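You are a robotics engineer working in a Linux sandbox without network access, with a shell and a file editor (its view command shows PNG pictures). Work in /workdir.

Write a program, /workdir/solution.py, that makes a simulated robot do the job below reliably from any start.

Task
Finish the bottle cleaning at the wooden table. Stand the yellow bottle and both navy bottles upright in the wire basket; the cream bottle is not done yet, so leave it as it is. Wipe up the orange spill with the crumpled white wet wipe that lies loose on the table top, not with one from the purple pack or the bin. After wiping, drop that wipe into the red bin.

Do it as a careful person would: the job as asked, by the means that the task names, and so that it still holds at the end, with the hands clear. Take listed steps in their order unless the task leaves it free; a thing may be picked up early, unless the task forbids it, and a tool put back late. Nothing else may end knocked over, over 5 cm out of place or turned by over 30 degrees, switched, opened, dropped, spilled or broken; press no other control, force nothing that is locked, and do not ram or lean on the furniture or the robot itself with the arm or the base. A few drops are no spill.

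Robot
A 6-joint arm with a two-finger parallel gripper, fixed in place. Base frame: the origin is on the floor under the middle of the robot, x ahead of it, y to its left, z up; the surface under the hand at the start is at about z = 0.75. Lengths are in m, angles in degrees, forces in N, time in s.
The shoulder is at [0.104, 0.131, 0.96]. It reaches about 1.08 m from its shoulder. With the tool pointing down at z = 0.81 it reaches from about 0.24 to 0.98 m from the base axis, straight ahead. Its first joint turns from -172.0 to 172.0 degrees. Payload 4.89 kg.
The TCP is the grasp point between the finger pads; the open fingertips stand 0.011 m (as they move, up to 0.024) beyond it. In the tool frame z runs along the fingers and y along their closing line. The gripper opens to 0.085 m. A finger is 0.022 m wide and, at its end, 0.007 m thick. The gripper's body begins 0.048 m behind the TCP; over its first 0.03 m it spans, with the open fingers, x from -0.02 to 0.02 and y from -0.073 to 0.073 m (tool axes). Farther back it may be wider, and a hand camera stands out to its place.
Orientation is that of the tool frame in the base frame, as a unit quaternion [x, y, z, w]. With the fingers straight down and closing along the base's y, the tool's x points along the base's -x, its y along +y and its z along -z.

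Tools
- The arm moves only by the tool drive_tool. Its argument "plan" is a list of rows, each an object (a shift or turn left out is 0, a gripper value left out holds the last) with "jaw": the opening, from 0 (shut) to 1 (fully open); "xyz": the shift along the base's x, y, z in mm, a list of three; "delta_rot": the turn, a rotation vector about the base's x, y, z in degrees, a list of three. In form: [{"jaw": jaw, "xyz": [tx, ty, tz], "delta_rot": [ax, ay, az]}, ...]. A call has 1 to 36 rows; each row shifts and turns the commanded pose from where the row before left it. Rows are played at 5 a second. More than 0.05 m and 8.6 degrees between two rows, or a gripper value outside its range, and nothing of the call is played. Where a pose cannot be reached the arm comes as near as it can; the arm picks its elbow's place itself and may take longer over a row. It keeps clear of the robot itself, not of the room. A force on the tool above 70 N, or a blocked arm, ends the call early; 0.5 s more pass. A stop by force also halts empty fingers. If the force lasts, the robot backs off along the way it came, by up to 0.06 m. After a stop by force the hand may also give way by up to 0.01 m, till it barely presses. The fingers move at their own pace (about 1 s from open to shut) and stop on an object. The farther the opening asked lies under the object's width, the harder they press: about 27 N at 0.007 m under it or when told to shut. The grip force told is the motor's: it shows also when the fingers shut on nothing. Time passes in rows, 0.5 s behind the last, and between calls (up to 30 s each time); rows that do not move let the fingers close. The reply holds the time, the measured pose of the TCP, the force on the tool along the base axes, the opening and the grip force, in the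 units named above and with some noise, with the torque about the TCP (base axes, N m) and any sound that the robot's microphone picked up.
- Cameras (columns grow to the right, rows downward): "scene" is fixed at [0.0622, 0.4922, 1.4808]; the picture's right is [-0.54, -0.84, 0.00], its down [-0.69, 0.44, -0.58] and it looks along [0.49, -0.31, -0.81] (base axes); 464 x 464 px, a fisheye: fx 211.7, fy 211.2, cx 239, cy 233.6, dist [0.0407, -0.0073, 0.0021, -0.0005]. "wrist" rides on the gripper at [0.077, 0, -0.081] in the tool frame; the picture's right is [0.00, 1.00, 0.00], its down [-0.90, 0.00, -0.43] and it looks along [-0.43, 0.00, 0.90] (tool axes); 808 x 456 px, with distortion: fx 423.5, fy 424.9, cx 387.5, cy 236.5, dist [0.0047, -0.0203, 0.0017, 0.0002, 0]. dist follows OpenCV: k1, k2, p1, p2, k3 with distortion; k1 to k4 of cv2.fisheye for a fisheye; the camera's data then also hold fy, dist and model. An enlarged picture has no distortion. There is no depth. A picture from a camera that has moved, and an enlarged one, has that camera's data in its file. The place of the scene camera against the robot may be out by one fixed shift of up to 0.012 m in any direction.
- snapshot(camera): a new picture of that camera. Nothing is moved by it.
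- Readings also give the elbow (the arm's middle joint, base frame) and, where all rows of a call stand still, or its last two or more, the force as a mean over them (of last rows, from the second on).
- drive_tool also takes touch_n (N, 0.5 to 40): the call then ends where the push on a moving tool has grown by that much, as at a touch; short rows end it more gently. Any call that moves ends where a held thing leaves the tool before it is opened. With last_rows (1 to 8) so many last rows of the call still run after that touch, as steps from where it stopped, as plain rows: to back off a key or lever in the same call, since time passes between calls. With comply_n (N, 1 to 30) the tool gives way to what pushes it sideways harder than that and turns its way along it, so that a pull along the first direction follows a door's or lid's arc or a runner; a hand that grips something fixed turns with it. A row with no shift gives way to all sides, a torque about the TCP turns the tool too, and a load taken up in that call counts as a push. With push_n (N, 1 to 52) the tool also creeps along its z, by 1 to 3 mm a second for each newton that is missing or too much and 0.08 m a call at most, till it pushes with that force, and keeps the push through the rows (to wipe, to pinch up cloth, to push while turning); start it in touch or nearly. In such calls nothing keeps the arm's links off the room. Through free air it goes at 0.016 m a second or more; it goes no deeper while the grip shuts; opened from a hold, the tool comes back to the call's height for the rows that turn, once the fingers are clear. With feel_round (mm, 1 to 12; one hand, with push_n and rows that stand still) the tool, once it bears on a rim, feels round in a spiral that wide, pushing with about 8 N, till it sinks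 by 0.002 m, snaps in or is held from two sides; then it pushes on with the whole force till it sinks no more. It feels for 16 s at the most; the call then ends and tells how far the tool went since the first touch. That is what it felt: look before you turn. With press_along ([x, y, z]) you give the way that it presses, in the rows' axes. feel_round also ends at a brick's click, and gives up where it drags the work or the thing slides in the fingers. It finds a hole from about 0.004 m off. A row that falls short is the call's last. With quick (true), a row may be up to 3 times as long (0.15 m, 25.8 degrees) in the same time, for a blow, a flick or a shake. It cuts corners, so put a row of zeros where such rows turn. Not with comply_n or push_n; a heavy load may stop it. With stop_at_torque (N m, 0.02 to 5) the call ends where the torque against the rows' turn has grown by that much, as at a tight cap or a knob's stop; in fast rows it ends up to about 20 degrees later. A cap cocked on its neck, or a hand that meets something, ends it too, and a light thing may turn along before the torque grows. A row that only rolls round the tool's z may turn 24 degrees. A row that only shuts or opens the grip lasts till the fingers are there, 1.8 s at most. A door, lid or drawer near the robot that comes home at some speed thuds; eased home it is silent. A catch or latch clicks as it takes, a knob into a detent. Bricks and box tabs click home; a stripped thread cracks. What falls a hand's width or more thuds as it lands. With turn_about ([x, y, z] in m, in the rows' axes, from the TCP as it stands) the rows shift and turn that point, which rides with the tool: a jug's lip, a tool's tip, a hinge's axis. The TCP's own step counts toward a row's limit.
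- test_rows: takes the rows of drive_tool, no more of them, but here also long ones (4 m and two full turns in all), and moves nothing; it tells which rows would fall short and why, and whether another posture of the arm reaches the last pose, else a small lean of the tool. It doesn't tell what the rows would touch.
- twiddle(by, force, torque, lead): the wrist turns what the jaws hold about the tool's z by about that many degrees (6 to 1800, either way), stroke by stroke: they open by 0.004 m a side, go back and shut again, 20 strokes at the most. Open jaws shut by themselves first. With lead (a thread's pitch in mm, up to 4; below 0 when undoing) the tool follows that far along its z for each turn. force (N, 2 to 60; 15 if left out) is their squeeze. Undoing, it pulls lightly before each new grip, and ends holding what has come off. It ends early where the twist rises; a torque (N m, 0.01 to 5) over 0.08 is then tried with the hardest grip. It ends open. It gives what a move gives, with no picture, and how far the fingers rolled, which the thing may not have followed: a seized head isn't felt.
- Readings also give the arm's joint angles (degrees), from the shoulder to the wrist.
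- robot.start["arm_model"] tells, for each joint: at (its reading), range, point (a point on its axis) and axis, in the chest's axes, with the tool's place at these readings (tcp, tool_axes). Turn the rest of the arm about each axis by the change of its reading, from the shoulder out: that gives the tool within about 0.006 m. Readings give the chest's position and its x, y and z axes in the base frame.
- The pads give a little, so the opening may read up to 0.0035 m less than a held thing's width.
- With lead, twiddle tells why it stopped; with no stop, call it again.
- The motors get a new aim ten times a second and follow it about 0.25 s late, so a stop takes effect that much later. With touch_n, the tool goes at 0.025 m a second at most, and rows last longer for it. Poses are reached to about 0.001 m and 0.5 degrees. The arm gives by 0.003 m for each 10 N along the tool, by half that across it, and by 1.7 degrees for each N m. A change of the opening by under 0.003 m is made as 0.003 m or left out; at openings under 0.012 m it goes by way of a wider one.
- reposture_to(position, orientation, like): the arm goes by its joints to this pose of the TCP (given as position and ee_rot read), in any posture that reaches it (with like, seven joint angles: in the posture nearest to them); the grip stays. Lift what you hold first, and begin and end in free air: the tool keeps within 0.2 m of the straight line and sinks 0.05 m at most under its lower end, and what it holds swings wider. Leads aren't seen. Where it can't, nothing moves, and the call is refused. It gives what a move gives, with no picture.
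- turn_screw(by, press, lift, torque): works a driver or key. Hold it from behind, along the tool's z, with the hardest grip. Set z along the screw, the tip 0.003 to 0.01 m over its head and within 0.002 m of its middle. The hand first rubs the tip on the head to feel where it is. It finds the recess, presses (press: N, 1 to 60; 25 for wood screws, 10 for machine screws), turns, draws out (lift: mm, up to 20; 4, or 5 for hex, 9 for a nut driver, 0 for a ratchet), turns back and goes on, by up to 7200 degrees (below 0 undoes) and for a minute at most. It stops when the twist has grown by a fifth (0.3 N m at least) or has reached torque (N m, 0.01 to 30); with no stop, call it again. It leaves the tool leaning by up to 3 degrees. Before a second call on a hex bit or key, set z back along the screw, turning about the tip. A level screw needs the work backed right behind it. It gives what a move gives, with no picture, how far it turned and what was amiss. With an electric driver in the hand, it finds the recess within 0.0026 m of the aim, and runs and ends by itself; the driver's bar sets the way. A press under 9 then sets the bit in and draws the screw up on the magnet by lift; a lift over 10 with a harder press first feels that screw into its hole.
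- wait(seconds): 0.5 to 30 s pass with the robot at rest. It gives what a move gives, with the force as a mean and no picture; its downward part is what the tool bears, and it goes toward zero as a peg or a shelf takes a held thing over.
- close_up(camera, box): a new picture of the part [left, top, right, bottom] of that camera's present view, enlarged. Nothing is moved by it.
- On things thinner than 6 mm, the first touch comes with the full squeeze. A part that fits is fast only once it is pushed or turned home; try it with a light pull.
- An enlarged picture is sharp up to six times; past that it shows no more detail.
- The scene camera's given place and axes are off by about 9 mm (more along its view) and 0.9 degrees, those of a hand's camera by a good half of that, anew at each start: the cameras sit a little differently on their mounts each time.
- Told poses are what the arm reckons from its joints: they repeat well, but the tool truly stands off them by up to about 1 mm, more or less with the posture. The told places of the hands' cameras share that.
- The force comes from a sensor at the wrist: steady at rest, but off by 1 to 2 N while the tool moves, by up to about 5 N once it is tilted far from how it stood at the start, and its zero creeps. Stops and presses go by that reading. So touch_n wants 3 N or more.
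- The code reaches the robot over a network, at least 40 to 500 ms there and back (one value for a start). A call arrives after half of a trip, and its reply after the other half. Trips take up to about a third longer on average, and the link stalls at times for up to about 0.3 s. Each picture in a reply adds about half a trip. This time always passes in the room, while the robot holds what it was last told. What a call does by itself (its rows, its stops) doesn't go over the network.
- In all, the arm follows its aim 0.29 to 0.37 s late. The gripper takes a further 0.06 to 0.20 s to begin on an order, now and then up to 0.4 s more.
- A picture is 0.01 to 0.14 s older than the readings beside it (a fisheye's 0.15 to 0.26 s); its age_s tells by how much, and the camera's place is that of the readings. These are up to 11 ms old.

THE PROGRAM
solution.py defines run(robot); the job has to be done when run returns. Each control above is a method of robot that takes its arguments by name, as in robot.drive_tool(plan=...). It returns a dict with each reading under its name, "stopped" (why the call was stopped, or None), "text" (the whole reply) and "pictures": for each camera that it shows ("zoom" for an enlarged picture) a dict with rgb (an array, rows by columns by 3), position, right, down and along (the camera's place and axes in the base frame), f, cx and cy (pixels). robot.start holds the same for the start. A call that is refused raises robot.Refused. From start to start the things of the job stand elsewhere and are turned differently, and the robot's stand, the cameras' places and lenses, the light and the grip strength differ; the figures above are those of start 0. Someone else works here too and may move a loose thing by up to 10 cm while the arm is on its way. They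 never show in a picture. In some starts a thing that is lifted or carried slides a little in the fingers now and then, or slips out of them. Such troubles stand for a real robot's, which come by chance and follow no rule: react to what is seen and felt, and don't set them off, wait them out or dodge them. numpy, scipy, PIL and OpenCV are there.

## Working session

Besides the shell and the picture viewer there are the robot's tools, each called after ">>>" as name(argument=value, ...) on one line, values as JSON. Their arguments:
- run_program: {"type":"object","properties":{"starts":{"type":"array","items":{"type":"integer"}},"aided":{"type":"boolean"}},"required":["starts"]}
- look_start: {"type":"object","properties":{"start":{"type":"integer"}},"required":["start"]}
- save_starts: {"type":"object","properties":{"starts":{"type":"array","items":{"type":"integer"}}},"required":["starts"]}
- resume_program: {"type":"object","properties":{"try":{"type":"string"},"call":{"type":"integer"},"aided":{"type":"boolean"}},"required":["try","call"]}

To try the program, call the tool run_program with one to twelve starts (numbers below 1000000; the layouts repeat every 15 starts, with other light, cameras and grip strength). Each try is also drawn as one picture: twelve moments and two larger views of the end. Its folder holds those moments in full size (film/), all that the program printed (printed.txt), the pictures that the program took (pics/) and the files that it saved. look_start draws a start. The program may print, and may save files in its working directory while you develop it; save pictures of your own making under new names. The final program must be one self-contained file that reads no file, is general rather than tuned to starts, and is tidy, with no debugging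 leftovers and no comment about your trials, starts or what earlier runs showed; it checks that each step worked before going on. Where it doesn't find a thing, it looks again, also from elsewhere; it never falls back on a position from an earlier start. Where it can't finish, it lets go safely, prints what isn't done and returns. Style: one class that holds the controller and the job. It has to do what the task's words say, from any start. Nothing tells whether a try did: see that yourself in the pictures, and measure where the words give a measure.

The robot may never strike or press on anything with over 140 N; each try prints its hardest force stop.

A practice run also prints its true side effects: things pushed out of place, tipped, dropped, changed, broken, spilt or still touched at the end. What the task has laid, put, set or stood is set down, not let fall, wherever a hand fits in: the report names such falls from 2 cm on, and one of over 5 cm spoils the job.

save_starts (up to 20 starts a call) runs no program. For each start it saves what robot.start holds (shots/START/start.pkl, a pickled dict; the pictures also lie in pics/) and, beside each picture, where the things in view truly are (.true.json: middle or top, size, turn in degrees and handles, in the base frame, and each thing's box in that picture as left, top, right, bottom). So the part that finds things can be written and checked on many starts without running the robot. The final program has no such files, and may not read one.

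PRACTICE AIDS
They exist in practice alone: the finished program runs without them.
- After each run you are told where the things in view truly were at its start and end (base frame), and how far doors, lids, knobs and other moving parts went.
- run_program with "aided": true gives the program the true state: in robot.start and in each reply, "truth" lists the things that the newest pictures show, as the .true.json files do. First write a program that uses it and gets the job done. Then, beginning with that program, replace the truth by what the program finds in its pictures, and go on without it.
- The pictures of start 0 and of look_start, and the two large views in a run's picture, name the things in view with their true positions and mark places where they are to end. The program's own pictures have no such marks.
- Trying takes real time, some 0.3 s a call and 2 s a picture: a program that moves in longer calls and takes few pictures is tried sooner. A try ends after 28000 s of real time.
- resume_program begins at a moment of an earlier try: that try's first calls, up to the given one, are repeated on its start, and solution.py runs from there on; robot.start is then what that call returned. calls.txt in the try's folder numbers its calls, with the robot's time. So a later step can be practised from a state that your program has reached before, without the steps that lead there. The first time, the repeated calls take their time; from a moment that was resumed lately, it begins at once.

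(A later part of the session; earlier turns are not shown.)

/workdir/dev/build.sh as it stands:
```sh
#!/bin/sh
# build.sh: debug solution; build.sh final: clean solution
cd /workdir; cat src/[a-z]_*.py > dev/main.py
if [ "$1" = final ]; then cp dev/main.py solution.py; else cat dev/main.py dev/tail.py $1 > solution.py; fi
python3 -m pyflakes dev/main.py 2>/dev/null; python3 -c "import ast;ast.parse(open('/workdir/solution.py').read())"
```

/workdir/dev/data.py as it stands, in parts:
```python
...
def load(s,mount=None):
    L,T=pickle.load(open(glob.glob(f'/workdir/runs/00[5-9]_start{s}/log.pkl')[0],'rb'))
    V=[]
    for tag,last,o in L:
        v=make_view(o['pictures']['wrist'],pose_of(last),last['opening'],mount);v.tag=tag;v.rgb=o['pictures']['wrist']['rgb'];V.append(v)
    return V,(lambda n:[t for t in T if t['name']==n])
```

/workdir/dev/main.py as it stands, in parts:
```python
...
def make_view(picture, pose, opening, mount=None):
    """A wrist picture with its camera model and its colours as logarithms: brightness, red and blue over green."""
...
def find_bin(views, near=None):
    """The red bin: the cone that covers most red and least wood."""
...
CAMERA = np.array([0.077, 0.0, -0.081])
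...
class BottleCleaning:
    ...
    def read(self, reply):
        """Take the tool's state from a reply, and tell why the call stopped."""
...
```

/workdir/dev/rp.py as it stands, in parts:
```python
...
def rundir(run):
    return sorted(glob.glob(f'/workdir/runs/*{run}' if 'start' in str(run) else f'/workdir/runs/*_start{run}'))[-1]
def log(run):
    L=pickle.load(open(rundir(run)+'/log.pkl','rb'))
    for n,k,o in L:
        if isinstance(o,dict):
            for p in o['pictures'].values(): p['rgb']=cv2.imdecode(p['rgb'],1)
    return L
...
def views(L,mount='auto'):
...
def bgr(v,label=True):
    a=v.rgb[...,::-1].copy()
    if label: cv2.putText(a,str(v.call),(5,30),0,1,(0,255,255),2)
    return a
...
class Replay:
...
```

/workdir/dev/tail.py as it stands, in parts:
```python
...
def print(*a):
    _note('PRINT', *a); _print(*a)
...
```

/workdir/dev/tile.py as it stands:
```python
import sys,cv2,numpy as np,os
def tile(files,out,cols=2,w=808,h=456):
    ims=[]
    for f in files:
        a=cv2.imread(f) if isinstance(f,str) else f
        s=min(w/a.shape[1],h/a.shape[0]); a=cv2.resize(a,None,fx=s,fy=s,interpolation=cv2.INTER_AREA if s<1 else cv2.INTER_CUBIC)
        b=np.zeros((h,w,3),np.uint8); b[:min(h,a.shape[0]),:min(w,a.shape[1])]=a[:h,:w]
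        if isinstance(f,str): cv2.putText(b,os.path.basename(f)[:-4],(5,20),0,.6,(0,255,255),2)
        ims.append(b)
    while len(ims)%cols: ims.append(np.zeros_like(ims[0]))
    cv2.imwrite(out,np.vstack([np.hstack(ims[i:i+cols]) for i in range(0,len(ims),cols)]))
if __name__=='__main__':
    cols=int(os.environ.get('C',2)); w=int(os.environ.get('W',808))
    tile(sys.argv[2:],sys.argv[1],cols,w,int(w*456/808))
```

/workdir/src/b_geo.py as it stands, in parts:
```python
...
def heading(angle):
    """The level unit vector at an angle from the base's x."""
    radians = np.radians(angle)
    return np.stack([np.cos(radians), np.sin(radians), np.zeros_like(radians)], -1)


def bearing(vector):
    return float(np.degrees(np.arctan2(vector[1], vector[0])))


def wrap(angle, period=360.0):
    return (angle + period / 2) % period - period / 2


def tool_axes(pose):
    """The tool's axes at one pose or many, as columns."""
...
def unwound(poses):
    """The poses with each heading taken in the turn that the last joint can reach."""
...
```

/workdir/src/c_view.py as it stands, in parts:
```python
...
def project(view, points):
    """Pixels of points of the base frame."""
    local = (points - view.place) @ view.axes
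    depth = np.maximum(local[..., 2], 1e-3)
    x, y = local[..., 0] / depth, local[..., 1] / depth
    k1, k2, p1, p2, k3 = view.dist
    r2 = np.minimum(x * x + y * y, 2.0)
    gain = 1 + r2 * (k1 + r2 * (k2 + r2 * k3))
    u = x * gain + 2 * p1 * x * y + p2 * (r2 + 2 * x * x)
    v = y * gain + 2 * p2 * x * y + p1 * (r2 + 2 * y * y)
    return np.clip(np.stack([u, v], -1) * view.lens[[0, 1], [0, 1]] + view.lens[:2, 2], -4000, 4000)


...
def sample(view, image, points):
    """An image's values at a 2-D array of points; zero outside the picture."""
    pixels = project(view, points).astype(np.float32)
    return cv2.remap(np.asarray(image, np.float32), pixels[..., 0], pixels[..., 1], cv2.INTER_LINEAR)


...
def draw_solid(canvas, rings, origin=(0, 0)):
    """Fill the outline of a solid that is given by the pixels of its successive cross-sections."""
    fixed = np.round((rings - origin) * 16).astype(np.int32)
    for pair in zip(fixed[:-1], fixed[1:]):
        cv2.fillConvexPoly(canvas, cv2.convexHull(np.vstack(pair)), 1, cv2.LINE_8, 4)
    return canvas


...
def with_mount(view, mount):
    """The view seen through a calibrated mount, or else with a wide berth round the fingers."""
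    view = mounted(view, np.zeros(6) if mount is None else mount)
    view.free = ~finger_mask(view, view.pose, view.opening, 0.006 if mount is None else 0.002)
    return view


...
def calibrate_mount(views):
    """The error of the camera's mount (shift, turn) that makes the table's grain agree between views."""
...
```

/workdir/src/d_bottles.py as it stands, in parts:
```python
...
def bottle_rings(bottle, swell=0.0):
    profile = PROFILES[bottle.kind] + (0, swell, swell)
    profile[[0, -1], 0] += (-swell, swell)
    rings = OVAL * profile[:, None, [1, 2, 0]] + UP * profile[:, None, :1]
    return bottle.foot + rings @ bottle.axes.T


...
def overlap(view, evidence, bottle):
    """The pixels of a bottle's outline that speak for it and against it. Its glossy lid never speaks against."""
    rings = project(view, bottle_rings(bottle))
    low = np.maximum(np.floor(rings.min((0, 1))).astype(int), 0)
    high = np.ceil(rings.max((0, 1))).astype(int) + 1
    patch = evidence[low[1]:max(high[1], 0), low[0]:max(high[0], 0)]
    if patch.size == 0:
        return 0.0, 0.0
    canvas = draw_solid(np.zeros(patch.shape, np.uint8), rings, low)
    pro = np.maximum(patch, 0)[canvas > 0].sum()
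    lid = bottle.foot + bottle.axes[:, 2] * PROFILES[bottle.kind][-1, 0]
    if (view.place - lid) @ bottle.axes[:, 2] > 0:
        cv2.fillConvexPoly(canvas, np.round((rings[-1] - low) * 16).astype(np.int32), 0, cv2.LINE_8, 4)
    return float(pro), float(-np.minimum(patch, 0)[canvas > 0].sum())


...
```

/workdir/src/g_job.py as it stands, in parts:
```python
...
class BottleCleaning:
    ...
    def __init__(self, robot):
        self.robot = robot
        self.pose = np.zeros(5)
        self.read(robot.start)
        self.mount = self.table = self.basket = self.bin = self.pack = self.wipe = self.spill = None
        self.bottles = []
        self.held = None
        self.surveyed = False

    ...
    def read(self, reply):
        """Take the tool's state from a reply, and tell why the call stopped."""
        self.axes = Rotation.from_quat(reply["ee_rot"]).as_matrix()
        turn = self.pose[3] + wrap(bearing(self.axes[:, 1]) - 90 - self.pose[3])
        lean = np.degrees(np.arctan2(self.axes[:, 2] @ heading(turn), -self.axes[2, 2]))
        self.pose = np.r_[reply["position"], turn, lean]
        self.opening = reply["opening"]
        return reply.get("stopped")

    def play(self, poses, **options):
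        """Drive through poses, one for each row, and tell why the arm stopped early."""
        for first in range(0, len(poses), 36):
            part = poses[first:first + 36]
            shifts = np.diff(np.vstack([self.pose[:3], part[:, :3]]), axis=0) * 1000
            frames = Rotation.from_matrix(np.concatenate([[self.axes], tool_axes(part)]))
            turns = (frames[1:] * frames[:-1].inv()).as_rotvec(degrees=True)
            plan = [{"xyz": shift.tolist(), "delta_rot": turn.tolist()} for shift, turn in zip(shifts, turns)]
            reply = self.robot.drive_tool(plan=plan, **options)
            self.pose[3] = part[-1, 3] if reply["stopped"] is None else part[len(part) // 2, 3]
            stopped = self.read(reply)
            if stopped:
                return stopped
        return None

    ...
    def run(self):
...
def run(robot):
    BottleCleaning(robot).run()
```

View /workdir/dev/a.png

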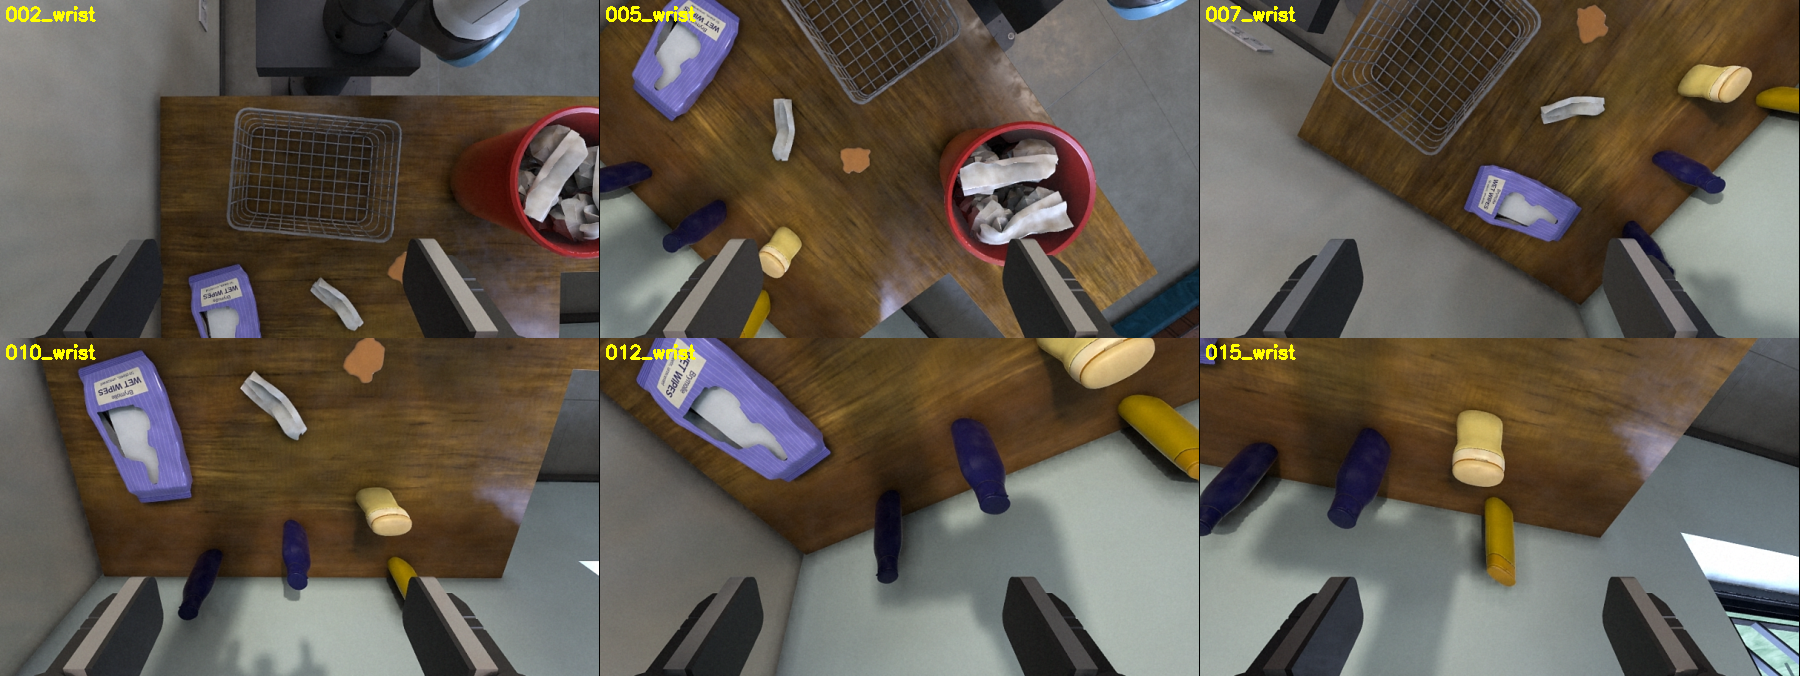

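```bash
cd /workdir; cat >> dev/rp.py <<'E'
def from_pics(run):
    import json
    V=[]
    for f in sorted(glob.glob(rundir(run)+'/pics/*wrist.png'))[1:]:
        p=json.load(open(f[:-4]+'.json'));p['rgb']=cv2.imread(f)[...,::-1].copy()
        y=np.array(p['right']);z=0.903*np.array(p['along'])-0.43*np.array(p['down']);t=bearing(y)-90;l=np.degrees(np.arctan2(z@heading(t),-z[2]))
        pose=np.r_[np.array(p['position'])-tool_axes([0,0,0,t,l])@CAMERA,t,l]
        v=make_view(p,pose,.085);v.rgb=p['rgb'];v.call=int(os.path.basename(f)[:3]);V.append(v)
    return V
E
python3 - <<'E'
import sys; sys.path.insert(0,'/workdir/dev')
from rp import *
V=from_pics(30)
print([int(v.colours['red'].sum()) for v in V], find_bin(V[:4]),find_bin(V))
ims=[]
for v in V:
    a=bgr(v);a[v.colours['red']]=(0,255,0);a[v.colours['wood']]//=3;ims.append(a)
tile(ims,'/workdir/dev/a.png',3,600,338)
v=V[4];print(v.red[230,380:400],v.blue[230,380:400],v.level[230,380:400])
v=V[0];print(v.red[250,630:680:4],v.blue[250,630:680:4],v.level[250,630:680:4])
E
```

```text
[13986, 11128, 0, 0, 0, 0] Block(x=np.float64(0.3996874999999998), y=np.float64(0.3037500000000011), yaw=0, half_x=0.116, half_y=0.116, corner=0.116, top=0.992, flare=0.11, hollow=False) Block(x=np.float64(0.4174999999999998), y=np.float64(0.3487500000000012), yaw=0, half_x=0.116, half_y=0.116, corner=0.116, top=0.992, flare=0.11, hollow=False)
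[0.258 0.224 0.241 0.257 0.216 0.158 0.158 0.224 0.283 0.219 0.089 0.041 0.078 0.132 0.127 0.11  0.135 0.155 0.159 0.132] [0.627 0.652 0.678 0.685 0.694 0.744 0.818 0.893 0.946 0.885 0.744 0.65  0.635 0.673 0.729 0.802 0.821 0.773 0.749 0.7  ] [2.689 2.63  2.615 2.631 2.624 2.572 2.514 2.438 2.37  2.465 2.663 2.801 2.827 2.767 2.69  2.576 2.541 2.6   2.62  2.677]
[0.896 0.909 1.019 1.004 1.13  1.081 1.227 1.148 1.198 1.232 1.278 1.274 1.337] [-0.641 -0.597 -0.61  -0.518 -0.621 -0.471 -0.498 -0.446 -0.479 -0.414 -0.424 -0.43  -0.5  ] [3.345 3.354 3.218 3.257 3.093 3.202 3.015 3.143 3.085 3.066 2.992 3.017 2.884]
```

View /workdir/dev/a.png

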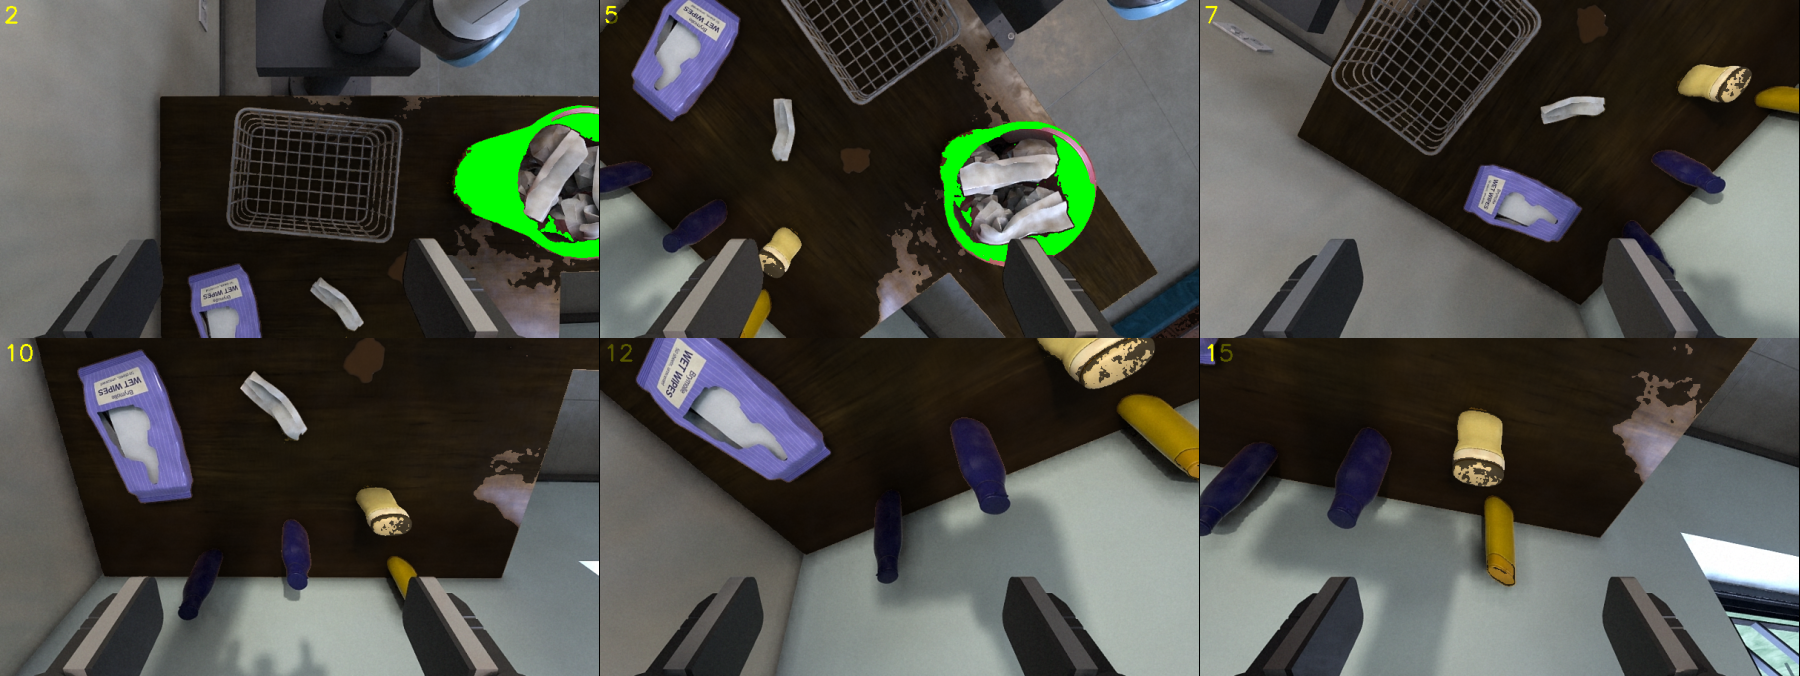

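```bash
cd /workdir; python3 - <<'E'
p='/workdir/src/c_view.py';s=open(p).read()
s=s.replace('''    """Pixels of points of the base frame."""
    local = (points - view.place) @ view.axes
    depth = np.maximum(local[..., 2], 1e-3)
''','''    """Pixels of points of the base frame; not a number for those behind the camera."""
    local = (points - view.place) @ view.axes
    depth = np.where(local[..., 2] > 0.01, local[..., 2], np.nan)
''')
s=s.replace("pixels = project(view, points).astype(np.float32)","pixels = np.nan_to_num(project(view, points), nan=-9).astype(np.float32)")
s=s.replace('''    fixed = np.round((rings - origin) * 16).astype(np.int32)
    for pair in zip(fixed[:-1], fixed[1:]):
        cv2.fillConvexPoly(canvas, cv2.convexHull(np.vstack(pair)), 1, cv2.LINE_8, 4)
''','''    for pair in np.concatenate([rings[:-1], rings[1:]], 1):
        fixed = np.round((pair[np.isfinite(pair[:, 0])] - origin) * 16).astype(np.int32)
        if len(fixed) > 2:
            cv2.fillConvexPoly(canvas, cv2.convexHull(fixed), 1, cv2.LINE_8, 4)
''')
open(p,'w').write(s)
p='/workdir/src/d_bottles.py';s=open(p).read()
s=s.replace('''    rings = project(view, bottle_rings(bottle))
''','''    rings = project(view, bottle_rings(bottle))
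    if np.isnan(rings).any():
        return 0.0, 0.0
''')
open(p,'w').write(s)
E
sh dev/build.sh; python3 - <<'E'
import sys; sys.path.insert(0,'/workdir/dev')
from rp import *
V=from_pics(30)
print([v.pose for v in V])
m=calibrate_mount(V[:4]);print(m*1000,pickle.load(open('/workdir/dev/mounts.pkl','rb'))[30]*1000)
V=[with_mount(v,m) for v in V]
print(find_bin(V[:4]),find_bin(V))
E
```

```text
[array([  0.42 ,  -0.15 ,   1.36 ,  -0.143, -24.987]), array([  0.501,   0.099,   1.36 ,  50.022, -12.043]), array([  0.5  ,  -0.121,   1.36 , -54.981,  -4.94 ]), array([ 0.681, -0.019,  1.26 ,  0.12 ,  0.156]), array([  0.72 ,  -0.032,   1.146, -30.286,  19.995]), array([ 0.698,  0.122,  1.146, 14.921, 19.925])]
[ 2.468  1.412  6.605  2.696 -0.065 -0.757] [ 2.293  1.323  7.105  2.595 -0.502  0.604]
Block(x=np.float64(0.3987499999999998), y=np.float64(0.3056250000000011), yaw=0, half_x=0.116, half_y=0.116, corner=0.116, top=0.992, flare=0.11, hollow=False) Block(x=np.float64(0.3987499999999998), y=np.float64(0.3056250000000011), yaw=0, half_x=0.116, half_y=0.116, corner=0.116, top=0.992, flare=0.11, hollow=False)
```

>>> run_program(starts=[30], aided=true)

```text
start 30: the program ran to its end; ended at 19 s after 12 calls; force stops 0; side effects: none; picture: runs/007_start30/film.png
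truly, at the start (base frame, m): yellow bottle middle [1.016, 0.233, 0.827], turned 52.0 degrees; basket top [0.388, -0.102, 0.755], turned -95.0 degrees; navy bottle middle [0.925, -0.002, 0.834], turned -139.0 degrees; navy bottle middle [0.992, -0.188, 0.834], turned -61.0 degrees; wet wipe middle [0.679, -0.036, 0.759], its own corners [[0.69, -0.017, 0.756], [0.725, 0.005, 0.753], [0.63, -0.083, 0.772], [0.638, -0.095, 0.75]], 27% lying open; red bin middle [0.399, 0.3, 0.871], turned 169.0 degrees
truly, at the end (base frame, m): yellow bottle middle [1.016, 0.233, 0.827], turned 52.0 degrees; basket top [0.388, -0.102, 0.755], turned -95.0 degrees; navy bottle middle [0.925, -0.002, 0.834], turned -139.0 degrees; navy bottle middle [0.992, -0.188, 0.834], turned -61.0 degrees; wet wipe middle [0.679, -0.036, 0.759], its own corners [[0.69, -0.017, 0.756], [0.725, 0.005, 0.753], [0.63, -0.083, 0.772], [0.638, -0.095, 0.75]], 27% lying open; red bin middle [0.399, 0.3, 0.871], turned 169.0 degrees; cream bottle lid middle [0.845, 0.152, 0.882], turned to -0.0 degrees (shut 0.0, open 150.0); navy bottle lid middle [0.925, -0.002, 0.922], turned to -0.0 degrees (shut 0.0, open 150.0); cream bottle middle [0.845, 0.152, 0.813], turned -87.0 degrees; dried wipe wad middle [0.419, 0.242, 0.951], turned -69.0 degrees; dried wipe wad middle [0.457, 0.321, 0.951], turned 80.0 degrees; stained wipe middle [0.389, 0.26, 0.981], its own corners [[0.373, 0.269, 0.976], [0.324, 0.297, 0.98], [0.439, 0.205, 0.992], [0.454, 0.239, 0.96]], 30% lying open; stained wipe middle [0.419, 0.34, 0.981], its own corners [[0.433, 0.33, 0.974], [0.484, 0.308, 0.977], [0.361, 0.392, 0.988], [0.347, 0.349, 0.972]], 31% lying open; dried wipe wad middle [0.412, 0.242, 0.908], turned -147.0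 degrees; yellow bottle lid middle [1.016, 0.233, 0.907], turned to -0.0 degrees (shut 0.0, open 150.0); dried wipe wad middle [0.404, 0.245, 0.864], turned -107.0 degrees
truly, parts that move: navy bottle lid turns from 0 (shut) to 150 (open) degrees: -0 at the start, -0 to -0 on the way, -0 at the end; cream bottle lid turns from 0 (shut) to 150 (open) degrees: -0 at the start, -0 to -0 on the way, -0 at the end; navy bottle lid turns from 0 (shut) to 150 (open) degrees: -0 at the start, -0 to -0 on the way, -0 at the end; navy bottle lid turns from 0 (shut) to 150 (open) degrees: -0 at the start, -0 to -0 on the way, -0 at the end; yellow bottle lid turns from 0 (shut) to 150 (open) degrees: -0 at the start, -0 to -0 on the way, -0 at the end
a, **k)
  File "solution.py", line 1000, in find_things
    self.bottles = find_bottles(views, self.table, self.bin)
                   ~~~~~~~~~~~~^^^^^^^^^^^^^^^^^^^^^^^^^^^^^
  File "solution.py", line 492, in find_bottles
    allowed = grid, grown(table.top, 5)[::2, ::2] & (outline_distance(grid, waste_bin) > -0.03)
                                                     ~~~~~~~~~~~~~~~~^^^^^^^^^^^^^^^^^
  File "solution.py", line 116, in outline_distance
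    rel = points[..., :2] - (block.x, block.y)
                             ^^^^^^^
AttributeError: 'NoneType' object has no attribute 'x'
```

```bash
cd /workdir; cat $(ls -d runs/* | tail -1)/notes.txt | cut -c1-420
```

```text
Traceback (most recent call last):
  File "solution.py", line 1192, in run
    _plain_run(rec)
    ~~~~~~~~~~^^^^^
  File "solution.py", line 1149, in run
    BottleCleaning(robot).run()
    ~~~~~~~~~~~~~~~~~~~~~~~~~^^
  File "solution.py", line 1136, in run
    self.survey()
    ~~~~~~~~~~~^^
  File "solution.py", line 991, in survey
    if count % 2 and self.find_things(views):
                     ~~~~~~~~~~~~~~~~^^^^^^^
  File "solution.py", line 1176, in g
    r = f(self, *a, **k)
  File "solution.py", line 1000, in find_things
    self.bottles = find_bottles(views, self.table, self.bin)
                   ~~~~~~~~~~~~^^^^^^^^^^^^^^^^^^^^^^^^^^^^^
  File "solution.py", line 492, in find_bottles
    allowed = grid, grown(table.top, 5)[::2, ::2] & (outline_distance(grid, waste_bin) > -0.03)
                                                     ~~~~~~~~~~~~~~~~^^^^^^^^^^^^^^^^^
  File "solution.py", line 116, in outline_distance
    rel = points[..., :2] - (block.x, block.y)
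                             ^^^^^^^
AttributeError: 'NoneType' object has no attribute 'x'
```

```bash
cd /workdir; python3 - <<'E'
import sys; sys.path.insert(0,'/workdir/dev')
from rp import *
L=log(30)
for n,k,o in L: print(n,len(k.get('plan',[])),o.get('t'),o.get('position'),o.get('opening'),list(o['pictures']))
V=list(views(L,None).values())
m=calibrate_mount(V[:4]);print(m*1000)
print([int(v.colours['red'].sum()) for v in V])
V=[with_mount(v,m) for v in V]
print(find_bin(V[:4]),find_bin(V))
print({k:v for k,v in L[2][2]['pictures']['wrist'].items() if k!='rgb'})
E
grep -n "^def find_bin" -A25 solution.py | head -5; wc -l solution.py src/*
```

```text
start 0 0.0 [0.4746, -0.2982, 1.2224] 0.0851 ['scene', 'wrist']
drive_tool 9 2.5 [0.4198, -0.1496, 1.3604] 0.0851 []
snapshot 0 None None None ['wrist']
drive_tool 10 5.4 [0.4999, 0.1002, 1.3602] 0.0851 []
snapshot 0 None None None ['wrist']
drive_tool 18 9.8 [0.5005, -0.1209, 1.3602] 0.0851 []
snapshot 0 None None None ['wrist']
drive_tool 11 12.9 [0.6792, -0.02, 1.2602] 0.0851 []
snapshot 0 None None None ['wrist']
drive_tool 8 16.0 [0.7248, -0.0333, 1.1466] 0.0851 []
snapshot 0 None None None ['wrist']
drive_tool 10 18.9 [0.7033, 0.1209, 1.1455] 0.0851 []
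snapshot 0 None None None ['wrist']
[ 2.686  0.75   6.73   1.813 -0.265 -0.895]
[13986, 11179, 0, 0, 0, 0]
Block(x=np.float64(0.3987499999999998), y=np.float64(0.3037500000000011), yaw=0, half_x=0.116, half_y=0.116, corner=0.116, top=0.992, flare=0.11, hollow=False) Block(x=np.float64(0.3987499999999998), y=np.float64(0.3037500000000011), yaw=0, half_x=0.116, half_y=0.116, corner=0.116, top=0.992, flare=0.11, hollow=False)
{'position': array([ 0.385, -0.149,  1.466]), 'right': array([ 0.003,  1.   , -0.005]), 'down': array([ 1.   , -0.003,  0.008]), 'along': array([ 0.008, -0.005, -1.   ]), 'f': 423.5, 'cx': 387.5, 'cy': 236.5, 'fy': 424.9, 'dist': array([ 0.005, -0.02 ,  0.002,  0.   ,  0.   ]), 'model': 'radial', 'age_s': 0.041}
593:def find_bin(views, near=None):
594-    """The red bin: the cone that covers most red and least wood."""
595-    evidence = [(grown(view.colours["red"], -1) * 1.0 - view.colours["wood"]) * view.free for view in views]
596-    if sum((layer > 0).sum() for layer in evidence) < 3000:
597-        return None
  1204 solution.py
    18 src/a_head.py
   128 src/b_geo.py
   153 src/c_view.py
   220 src/d_bottles.py
   176 src/e_things.py
   152 src/f_plan.py
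   302 src/g_job.py
  2353 total
```

```bash
cd /workdir; cat > dev/replay.py <<'E'
import sys; sys.path.insert(0,'/workdir/dev'); sys.path.insert(0,'/workdir')
from rp import *
import solution
r=Replay(log(sys.argv[1])); solution.run(r)
print('\n'.join(l[-int(os.environ.get('N',400)):] for l in solution._lines))
E
python3 dev/replay.py 30; grep -n "self.bin" src/g_job.py
```

```text
lution.py", line 1000, in find_things
    self.bottles = find_bottles(views, self.table, self.bin)
                   ~~~~~~~~~~~~^^^^^^^^^^^^^^^^^^^^^^^^^^^^^
  File "/workdir/solution.py", line 492, in find_bottles
    allowed = grid, grown(table.top, 5)[::2, ::2] & (outline_distance(grid, waste_bin) > -0.03)
                                                     ~~~~~~~~~~~~~~~~^^^^^^^^^^^^^^^^^
  File "/workdir/solution.py", line 116, in outline_distance
    rel = points[..., :2] - (block.x, block.y)
                             ^^^^^^^
AttributeError: 'NoneType' object has no attribute 'x'

 in find_bottles
    allowed = grid, grown(table.top, 5)[::2, ::2] & (outline_distance(grid, waste_bin) > -0.03)
                                                     ~~~~~~~~~~~~~~~~^^^^^^^^^^^^^^^^^
  File "/workdir/solution.py", line 116, in outline_distance
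    rel = points[..., :2] - (block.x, block.y)
                             ^^^^^^^
AttributeError: 'NoneType' object has no attribute 'x'

16:        self.mount = self.table = self.basket = self.bin = self.pack = self.wipe = self.spill = None
72:        blocks = [block for block in (self.basket, self.bin, self.pack) if block is not None]
121:        blocks = [block_rings(block) for block in (self.bin, self.pack) if block is not None]
140:        self.bin = find_bin(views) or self.bin
150:        self.bin = find_bin(views) or self.bin
153:        self.bottles = find_bottles(views, self.table, self.bin)
157:        things = (self.bin, self.basket, self.wipe, self.spill)
166:            pro, contra = tally([view], [bottle_evidence(view, bottle.kind, self.others(bottle), self.bin)], bottle)[0]
173:        better, share = refit(views, bottle, self.others(bottle), self.bin)
```

```bash
cd /workdir; python3 - <<'E'
p='/workdir/src/g_job.py';s=open(p).read()
s=s.replace('''        self.pose = np.zeros(5)
        self.read(robot.start)
''','''        self.read(robot.start)
''')
s=s.replace('''        turn = self.pose[3] + wrap(bearing(self.axes[:, 1]) - 90 - self.pose[3])
''','''        turn = bearing(self.axes[:, 1]) - 90
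''')
s=s.replace('''        self.pose = np.r_[reply["position"], turn, lean]
''','''        self.pose = unwound(np.r_[reply["position"], turn, lean])[0]
''')
s=s.replace('''            reply = self.robot.drive_tool(plan=plan, **options)
            self.pose[3] = part[-1, 3] if reply["stopped"] is None else part[len(part) // 2, 3]
            stopped = self.read(reply)
''','''            stopped = self.read(self.robot.drive_tool(plan=plan, **options))
''')
open(p,'w').write(s)
E
sh dev/build.sh; python3 dev/replay.py 30
```

```text
95, in move
    stopped = self.play(eased(self.pose, goal, step))
  File "/workdir/solution.py", line 886, in play
    stopped = self.read(self.robot.drive_tool(plan=plan, **options))
                        ~~~~~~~~~~~~~~~~~~~~~^^^^^^^^^^^^^^^^^^^^^^
  File "/workdir/solution.py", line 1159, in call
    o = getattr(s._r, name)(**kw)
  File "/workdir/dev/rp.py", line 42, in call
    if s.i>=len(s.L) or s.L[s.i][0]!=name: raise EOFError(f'replay left the log at {s.i}')
                                           ^^^^^^^^^^^^^^^^^^^^^^^^^^^^^^^^^^^^^^^^^^^^^^^
EOFError: replay left the log at 13

[12 19s] find_things (True, 6, ['navy [ 0.925 -0.003  0.836] yaw44 tilt0', 'navy [ 0.993 -0.189  0.836] yaw-57 tilt0', 'yellow [1.014 0.232 0.829] yaw50 tilt0', 'cream [0.84  0.15  0.817] yaw-100 tilt0'], array([ 0.387, -0.102, 85.125]), array([0.399, 0.304]), array([ 0.674, -0.04 ,  0.762]), array([0.6 , 0.11, 0.75]))
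        ~~~~~~~~~~~~~~~~~~~~~^^^^^^^^^^^^^^^^^^^^^^
  File "/workdir/solution.py", line 1159, in call
    o = getattr(s._r, name)(**kw)
  File "/workdir/dev/rp.py", line 42, in call
    if s.i>=len(s.L) or s.L[s.i][0]!=name: raise EOFError(f'replay left the log at {s.i}')
                                           ^^^^^^^^^^^^^^^^^^^^^^^^^^^^^^^^^^^^^^^^^^^^^^^
EOFError: replay left the log at 13
```

>>> run_program(starts=[30], aided=true)

```text
start 30: the program ran to its end; ended at 91 s after 48 calls; force stops 0; side effects: navy bottle tipped; picture: runs/008_start30/film.png
truly, at the start (base frame, m): yellow bottle middle [1.016, 0.233, 0.827], turned 52.0 degrees; basket top [0.388, -0.102, 0.755], turned -95.0 degrees; navy bottle middle [0.925, -0.002, 0.834], turned -139.0 degrees; navy bottle middle [0.992, -0.188, 0.834], turned -61.0 degrees; wet wipe middle [0.679, -0.036, 0.759], its own corners [[0.69, -0.017, 0.756], [0.725, 0.005, 0.753], [0.63, -0.083, 0.772], [0.638, -0.095, 0.75]], 27% lying open; red bin middle [0.399, 0.3, 0.871], turned 169.0 degrees
truly, at the end (base frame, m): yellow bottle middle [1.016, 0.233, 0.827], turned 52.0 degrees; basket top [0.388, -0.102, 0.755], turned -95.0 degrees; navy bottle middle [0.414, -0.025, 0.839], turned 179.0 degrees; navy bottle middle [0.967, -0.143, 0.786], turned -51.0 degrees; wet wipe middle [0.679, -0.036, 0.759], its own corners [[0.69, -0.017, 0.756], [0.725, 0.005, 0.753], [0.63, -0.083, 0.772], [0.638, -0.095, 0.75]], 27% lying open; red bin middle [0.399, 0.3, 0.871], turned 169.0 degrees; navy bottle lid middle [1.035, -0.088, 0.787], turned to 0.0 degrees (shut 0.0, open 150.0); fresh wet wipe middle [0.732, -0.283, 0.775], its own corners [[0.662, -0.333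, 0.766], [0.662, -0.333, 0.767], [0.817, -0.301, 0.776], [0.817, -0.301, 0.776]], 54% lying open; cream bottle lid middle [0.845, 0.152, 0.882], turned to -0.0 degrees (shut 0.0, open 150.0); wet wipes pack middle [0.726, -0.279, 0.768]
truly, parts that move: navy bottle lid turns from 0 (shut) to 150 (open) degrees: -0 at the start, -0 to -0 on the way, 0 at the end; cream bottle lid turns from 0 (shut) to 150 (open) degrees: -0 at the start, -0 to -0 on the way, -0 at the end; navy bottle lid turns from 0 (shut) to 150 (open) degrees: -0 at the start, -0 to -0 on the way, -0 at the end; navy bottle lid turns from 0 (shut) to 150 (open) degrees: -0 at the start, -0 to -0 on the way, -0 at the end; yellow bottle lid turns from 0 (shut) to 150 (open) degrees: -0 at the start, -0 to -0 on the way, -0 at the end
Trouble: a move ended early (stopped in row 7: the held thing left the tool; the commanded pose is now the measured one)
```

```bash
cd /workdir; cat $(ls -d runs/* | tail -1)/notes.txt | cut -c1-420
```

```text
[12 19s] find_things (True, 6, ['navy [ 0.925 -0.003  0.836] yaw43 tilt0', 'navy [ 0.994 -0.19   0.836] yaw-58 tilt0', 'yellow [1.014 0.232 0.829] yaw50 tilt0', 'cream [0.84  0.15  0.817] yaw-100 tilt0'], array([ 0.387, -0.102, 85.125]), array([0.399, 0.304]), array([ 0.674, -0.04 ,  0.762]), array([0.6 , 0.11, 0.75]))
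[16 28s] measure navy [ 0.925 -0.002  0.836] yaw42 tilt0
[16 28s] choose_grasp namespace(pose=array([  0.925,  -0.002,   0.916, -48.333,   0.   ]), width=np.float64(0.03533793103448276), cost=np.float64(-0.024939739805801307), opening=np.float64(0.07), gap=np.float64(0.06209754940083047), rise=0.06)
[20 34s] measure navy [ 0.925 -0.002  0.836] yaw42 tilt0
[25 43s] pick_bottle (array([  0.924,  -0.003,   0.945, -48.309,   0.105]), 0.0368)
call 30 t 61.7 stopped in row 20: the force on the tool changed by as much as was asked; the commanded pose now lies on the row's line, as far along as the tool got None [0.4129, -0.0248, 0.9209] [0.1, -0.4, 1.2]
[33 66s] stand_in_basket (array([  0.412,  -0.025,   0.981, -90.162,   0.081]), 'navy [ 0.413 -0.025  0.836] yaw-0 tilt0')
[37 73s] measure navy [ 0.992 -0.188  0.836] yaw-56 tilt0
[37 73s] choose_grasp namespace(pose=array([ 0.991, -0.189,  0.915, 14.167, 20.   ]), width=np.float64(0.034676087382285024), cost=np.float64(-0.020605385957478715), opening=np.float64(0.07), gap=np.float64(0.02960511485031305), rise=0.06)
[41 79s] measure navy [ 0.992 -0.188  0.836] yaw-58 tilt0
[46 89s] pick_bottle (array([ 0.992, -0.189,  0.945, 12.364, 20.046]), 0.0371)
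call 47 t 90.6 stopped in row 7: the held thing left the tool; the commanded pose is now the measured one None [0.9308, -0.1769, 1.107] [0.0, 0.3, 0.6]
PRINT Trouble: a move ended early (stopped in row 7: the held thing left the tool; the commanded pose is now the measured one)
```

```bash
cd /workdir; python3 dev/rp.py 30 14 -60; python3 - <<'E'
import sys; sys.path.insert(0,'/workdir/dev')
from rp import *
L=log(30)
for i,(n,k,o) in enumerate(L):
    if i in range(21,34) or i>42: print(i,n,len(k.get('plan',[])),o.get('t'),o.get('position'),o.get('opening'),o.get('finger_force'),o.get('force'),o.get('mean force'),o.get('moment'),o.get('sound'))
print(L[47][2]['text'])
E
```

```text
[14, 16, 20, 28, 33, 35, 37, 41, 48]
21 drive_tool 4 35.3 [0.9246, -0.002, 0.9561] 0.0704 0.0 [0.2, 0.1, 0.6] None [-0.02, 0.0, 0.0] None
22 drive_tool 9 37.8 [0.9244, -0.0021, 0.9156] 0.0704 0.1 [0.3, -0.4, 0.6] None [0.05, 0.01, 0.0] None
23 drive_tool 4 39.3 [0.9245, -0.0021, 0.9158] 0.0704 0.0 [0.0, -0.5, 0.5] None [0.06, -0.03, 0.0] None
24 drive_tool 3 41.3 [0.9244, -0.0026, 0.9159] 0.0368 20.3 [-0.2, -0.5, 1.1] [-0.01, -0.58, 0.86] [0.07, -0.03, -0.01] None
25 drive_tool 6 43.2 [0.9245, -0.0026, 0.9454] 0.0368 20.2 [0.3, -0.7, -1.1] None [0.11, 0.04, -0.04] None
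26 drive_tool 8 45.6 [0.8549, -0.0028, 1.131] 0.0368 19.6 [0.7, -0.2, 0.2] None [0.03, 0.08, -0.02] None
27 drive_tool 15 49.4 [0.4122, -0.0245, 1.12] 0.0368 20.2 [0.9, -0.4, 0.1] None [0.08, 0.1, 0.01] None
28 snapshot 0 None None None None None None None None
29 drive_tool 35 57.2 [0.413, -0.0248, 0.9452] 0.0368 19.8 [0.9, 0.0, 0.1] None [0.02, 0.13, 0.0] None
30 drive_tool 25 61.7 [0.4129, -0.0248, 0.9209] 0.0368 19.5 [0.1, -0.4, 1.2] None [0.06, 0.09, 0.01] None
31 drive_tool 3 63.4 [0.4129, -0.0248, 0.9209] 0.0592 0.0 [0.4, -0.4, 0.2] [0.45, -0.27, 0.15] [0.06, 0.05, 0.0] None
32 drive_tool 8 65.7 [0.4124, -0.0248, 0.9806] 0.0592 0.0 [1.2, 0.1, 0.1] None [-0.02, 0.15, 0.0] None
33 snapshot 0 None None None None None None None None
43 drive_tool 9 83.2 [0.9908, -0.1882, 0.9154] 0.0701 0.2 [-0.1, -1.3, 1.0] None [0.15, 0.0, 0.08] None
44 drive_tool 4 84.7 [0.9915, -0.1889, 0.9153] 0.0701 0.1 [0.2, -0.1, 1.1] None [0.0, 0.06, 0.04] None
45 drive_tool 3 86.7 [0.9915, -0.1888, 0.9154] 0.0371 20.9 [0.7, -0.4, 1.6] [0.46, -0.16, 1.14] [0.06, 0.11, 0.07] None
46 drive_tool 6 88.6 [0.9916, -0.1888, 0.9452] 0.0371 20.6 [-0.7, -1.3, -0.3] None [0.17, -0.09, 0.07] None
47 drive_tool 8 90.6 [0.9308, -0.1769, 1.107] 0.0 16.6 [0.0, 0.3, 0.6] None [-0.07, 0.03, 0.0] None
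48 snapshot 0 None None None None None None None None
t: 90.6
position: [0.9308, -0.1769, 1.107]
ee_rot: [-0.106, 0.979, 0.019, 0.173]
force: [0.0, 0.3, 0.6]
moment: [-0.07, 0.03, 0.0]
opening: 0.0
finger_force: 16.6
joint angles: [-23.4, 48.8, 0.0, 31.4, 96.8, 78.3, -34.0]
elbow: [0.3559, -0.12, 1.2401]
joints allow a turn about the tool's z of: [210.0, -140.0]
chest position: [0.0001, -0.0002, 0.9599]
chest axes: [[1.0, 0.0, 0.0], [0.0, 1.0, 0.0], [0.0, 0.0, 1.0]]
heard: thud
stopped in row 7: the held thing left the tool; the commanded pose is now the measured one
```

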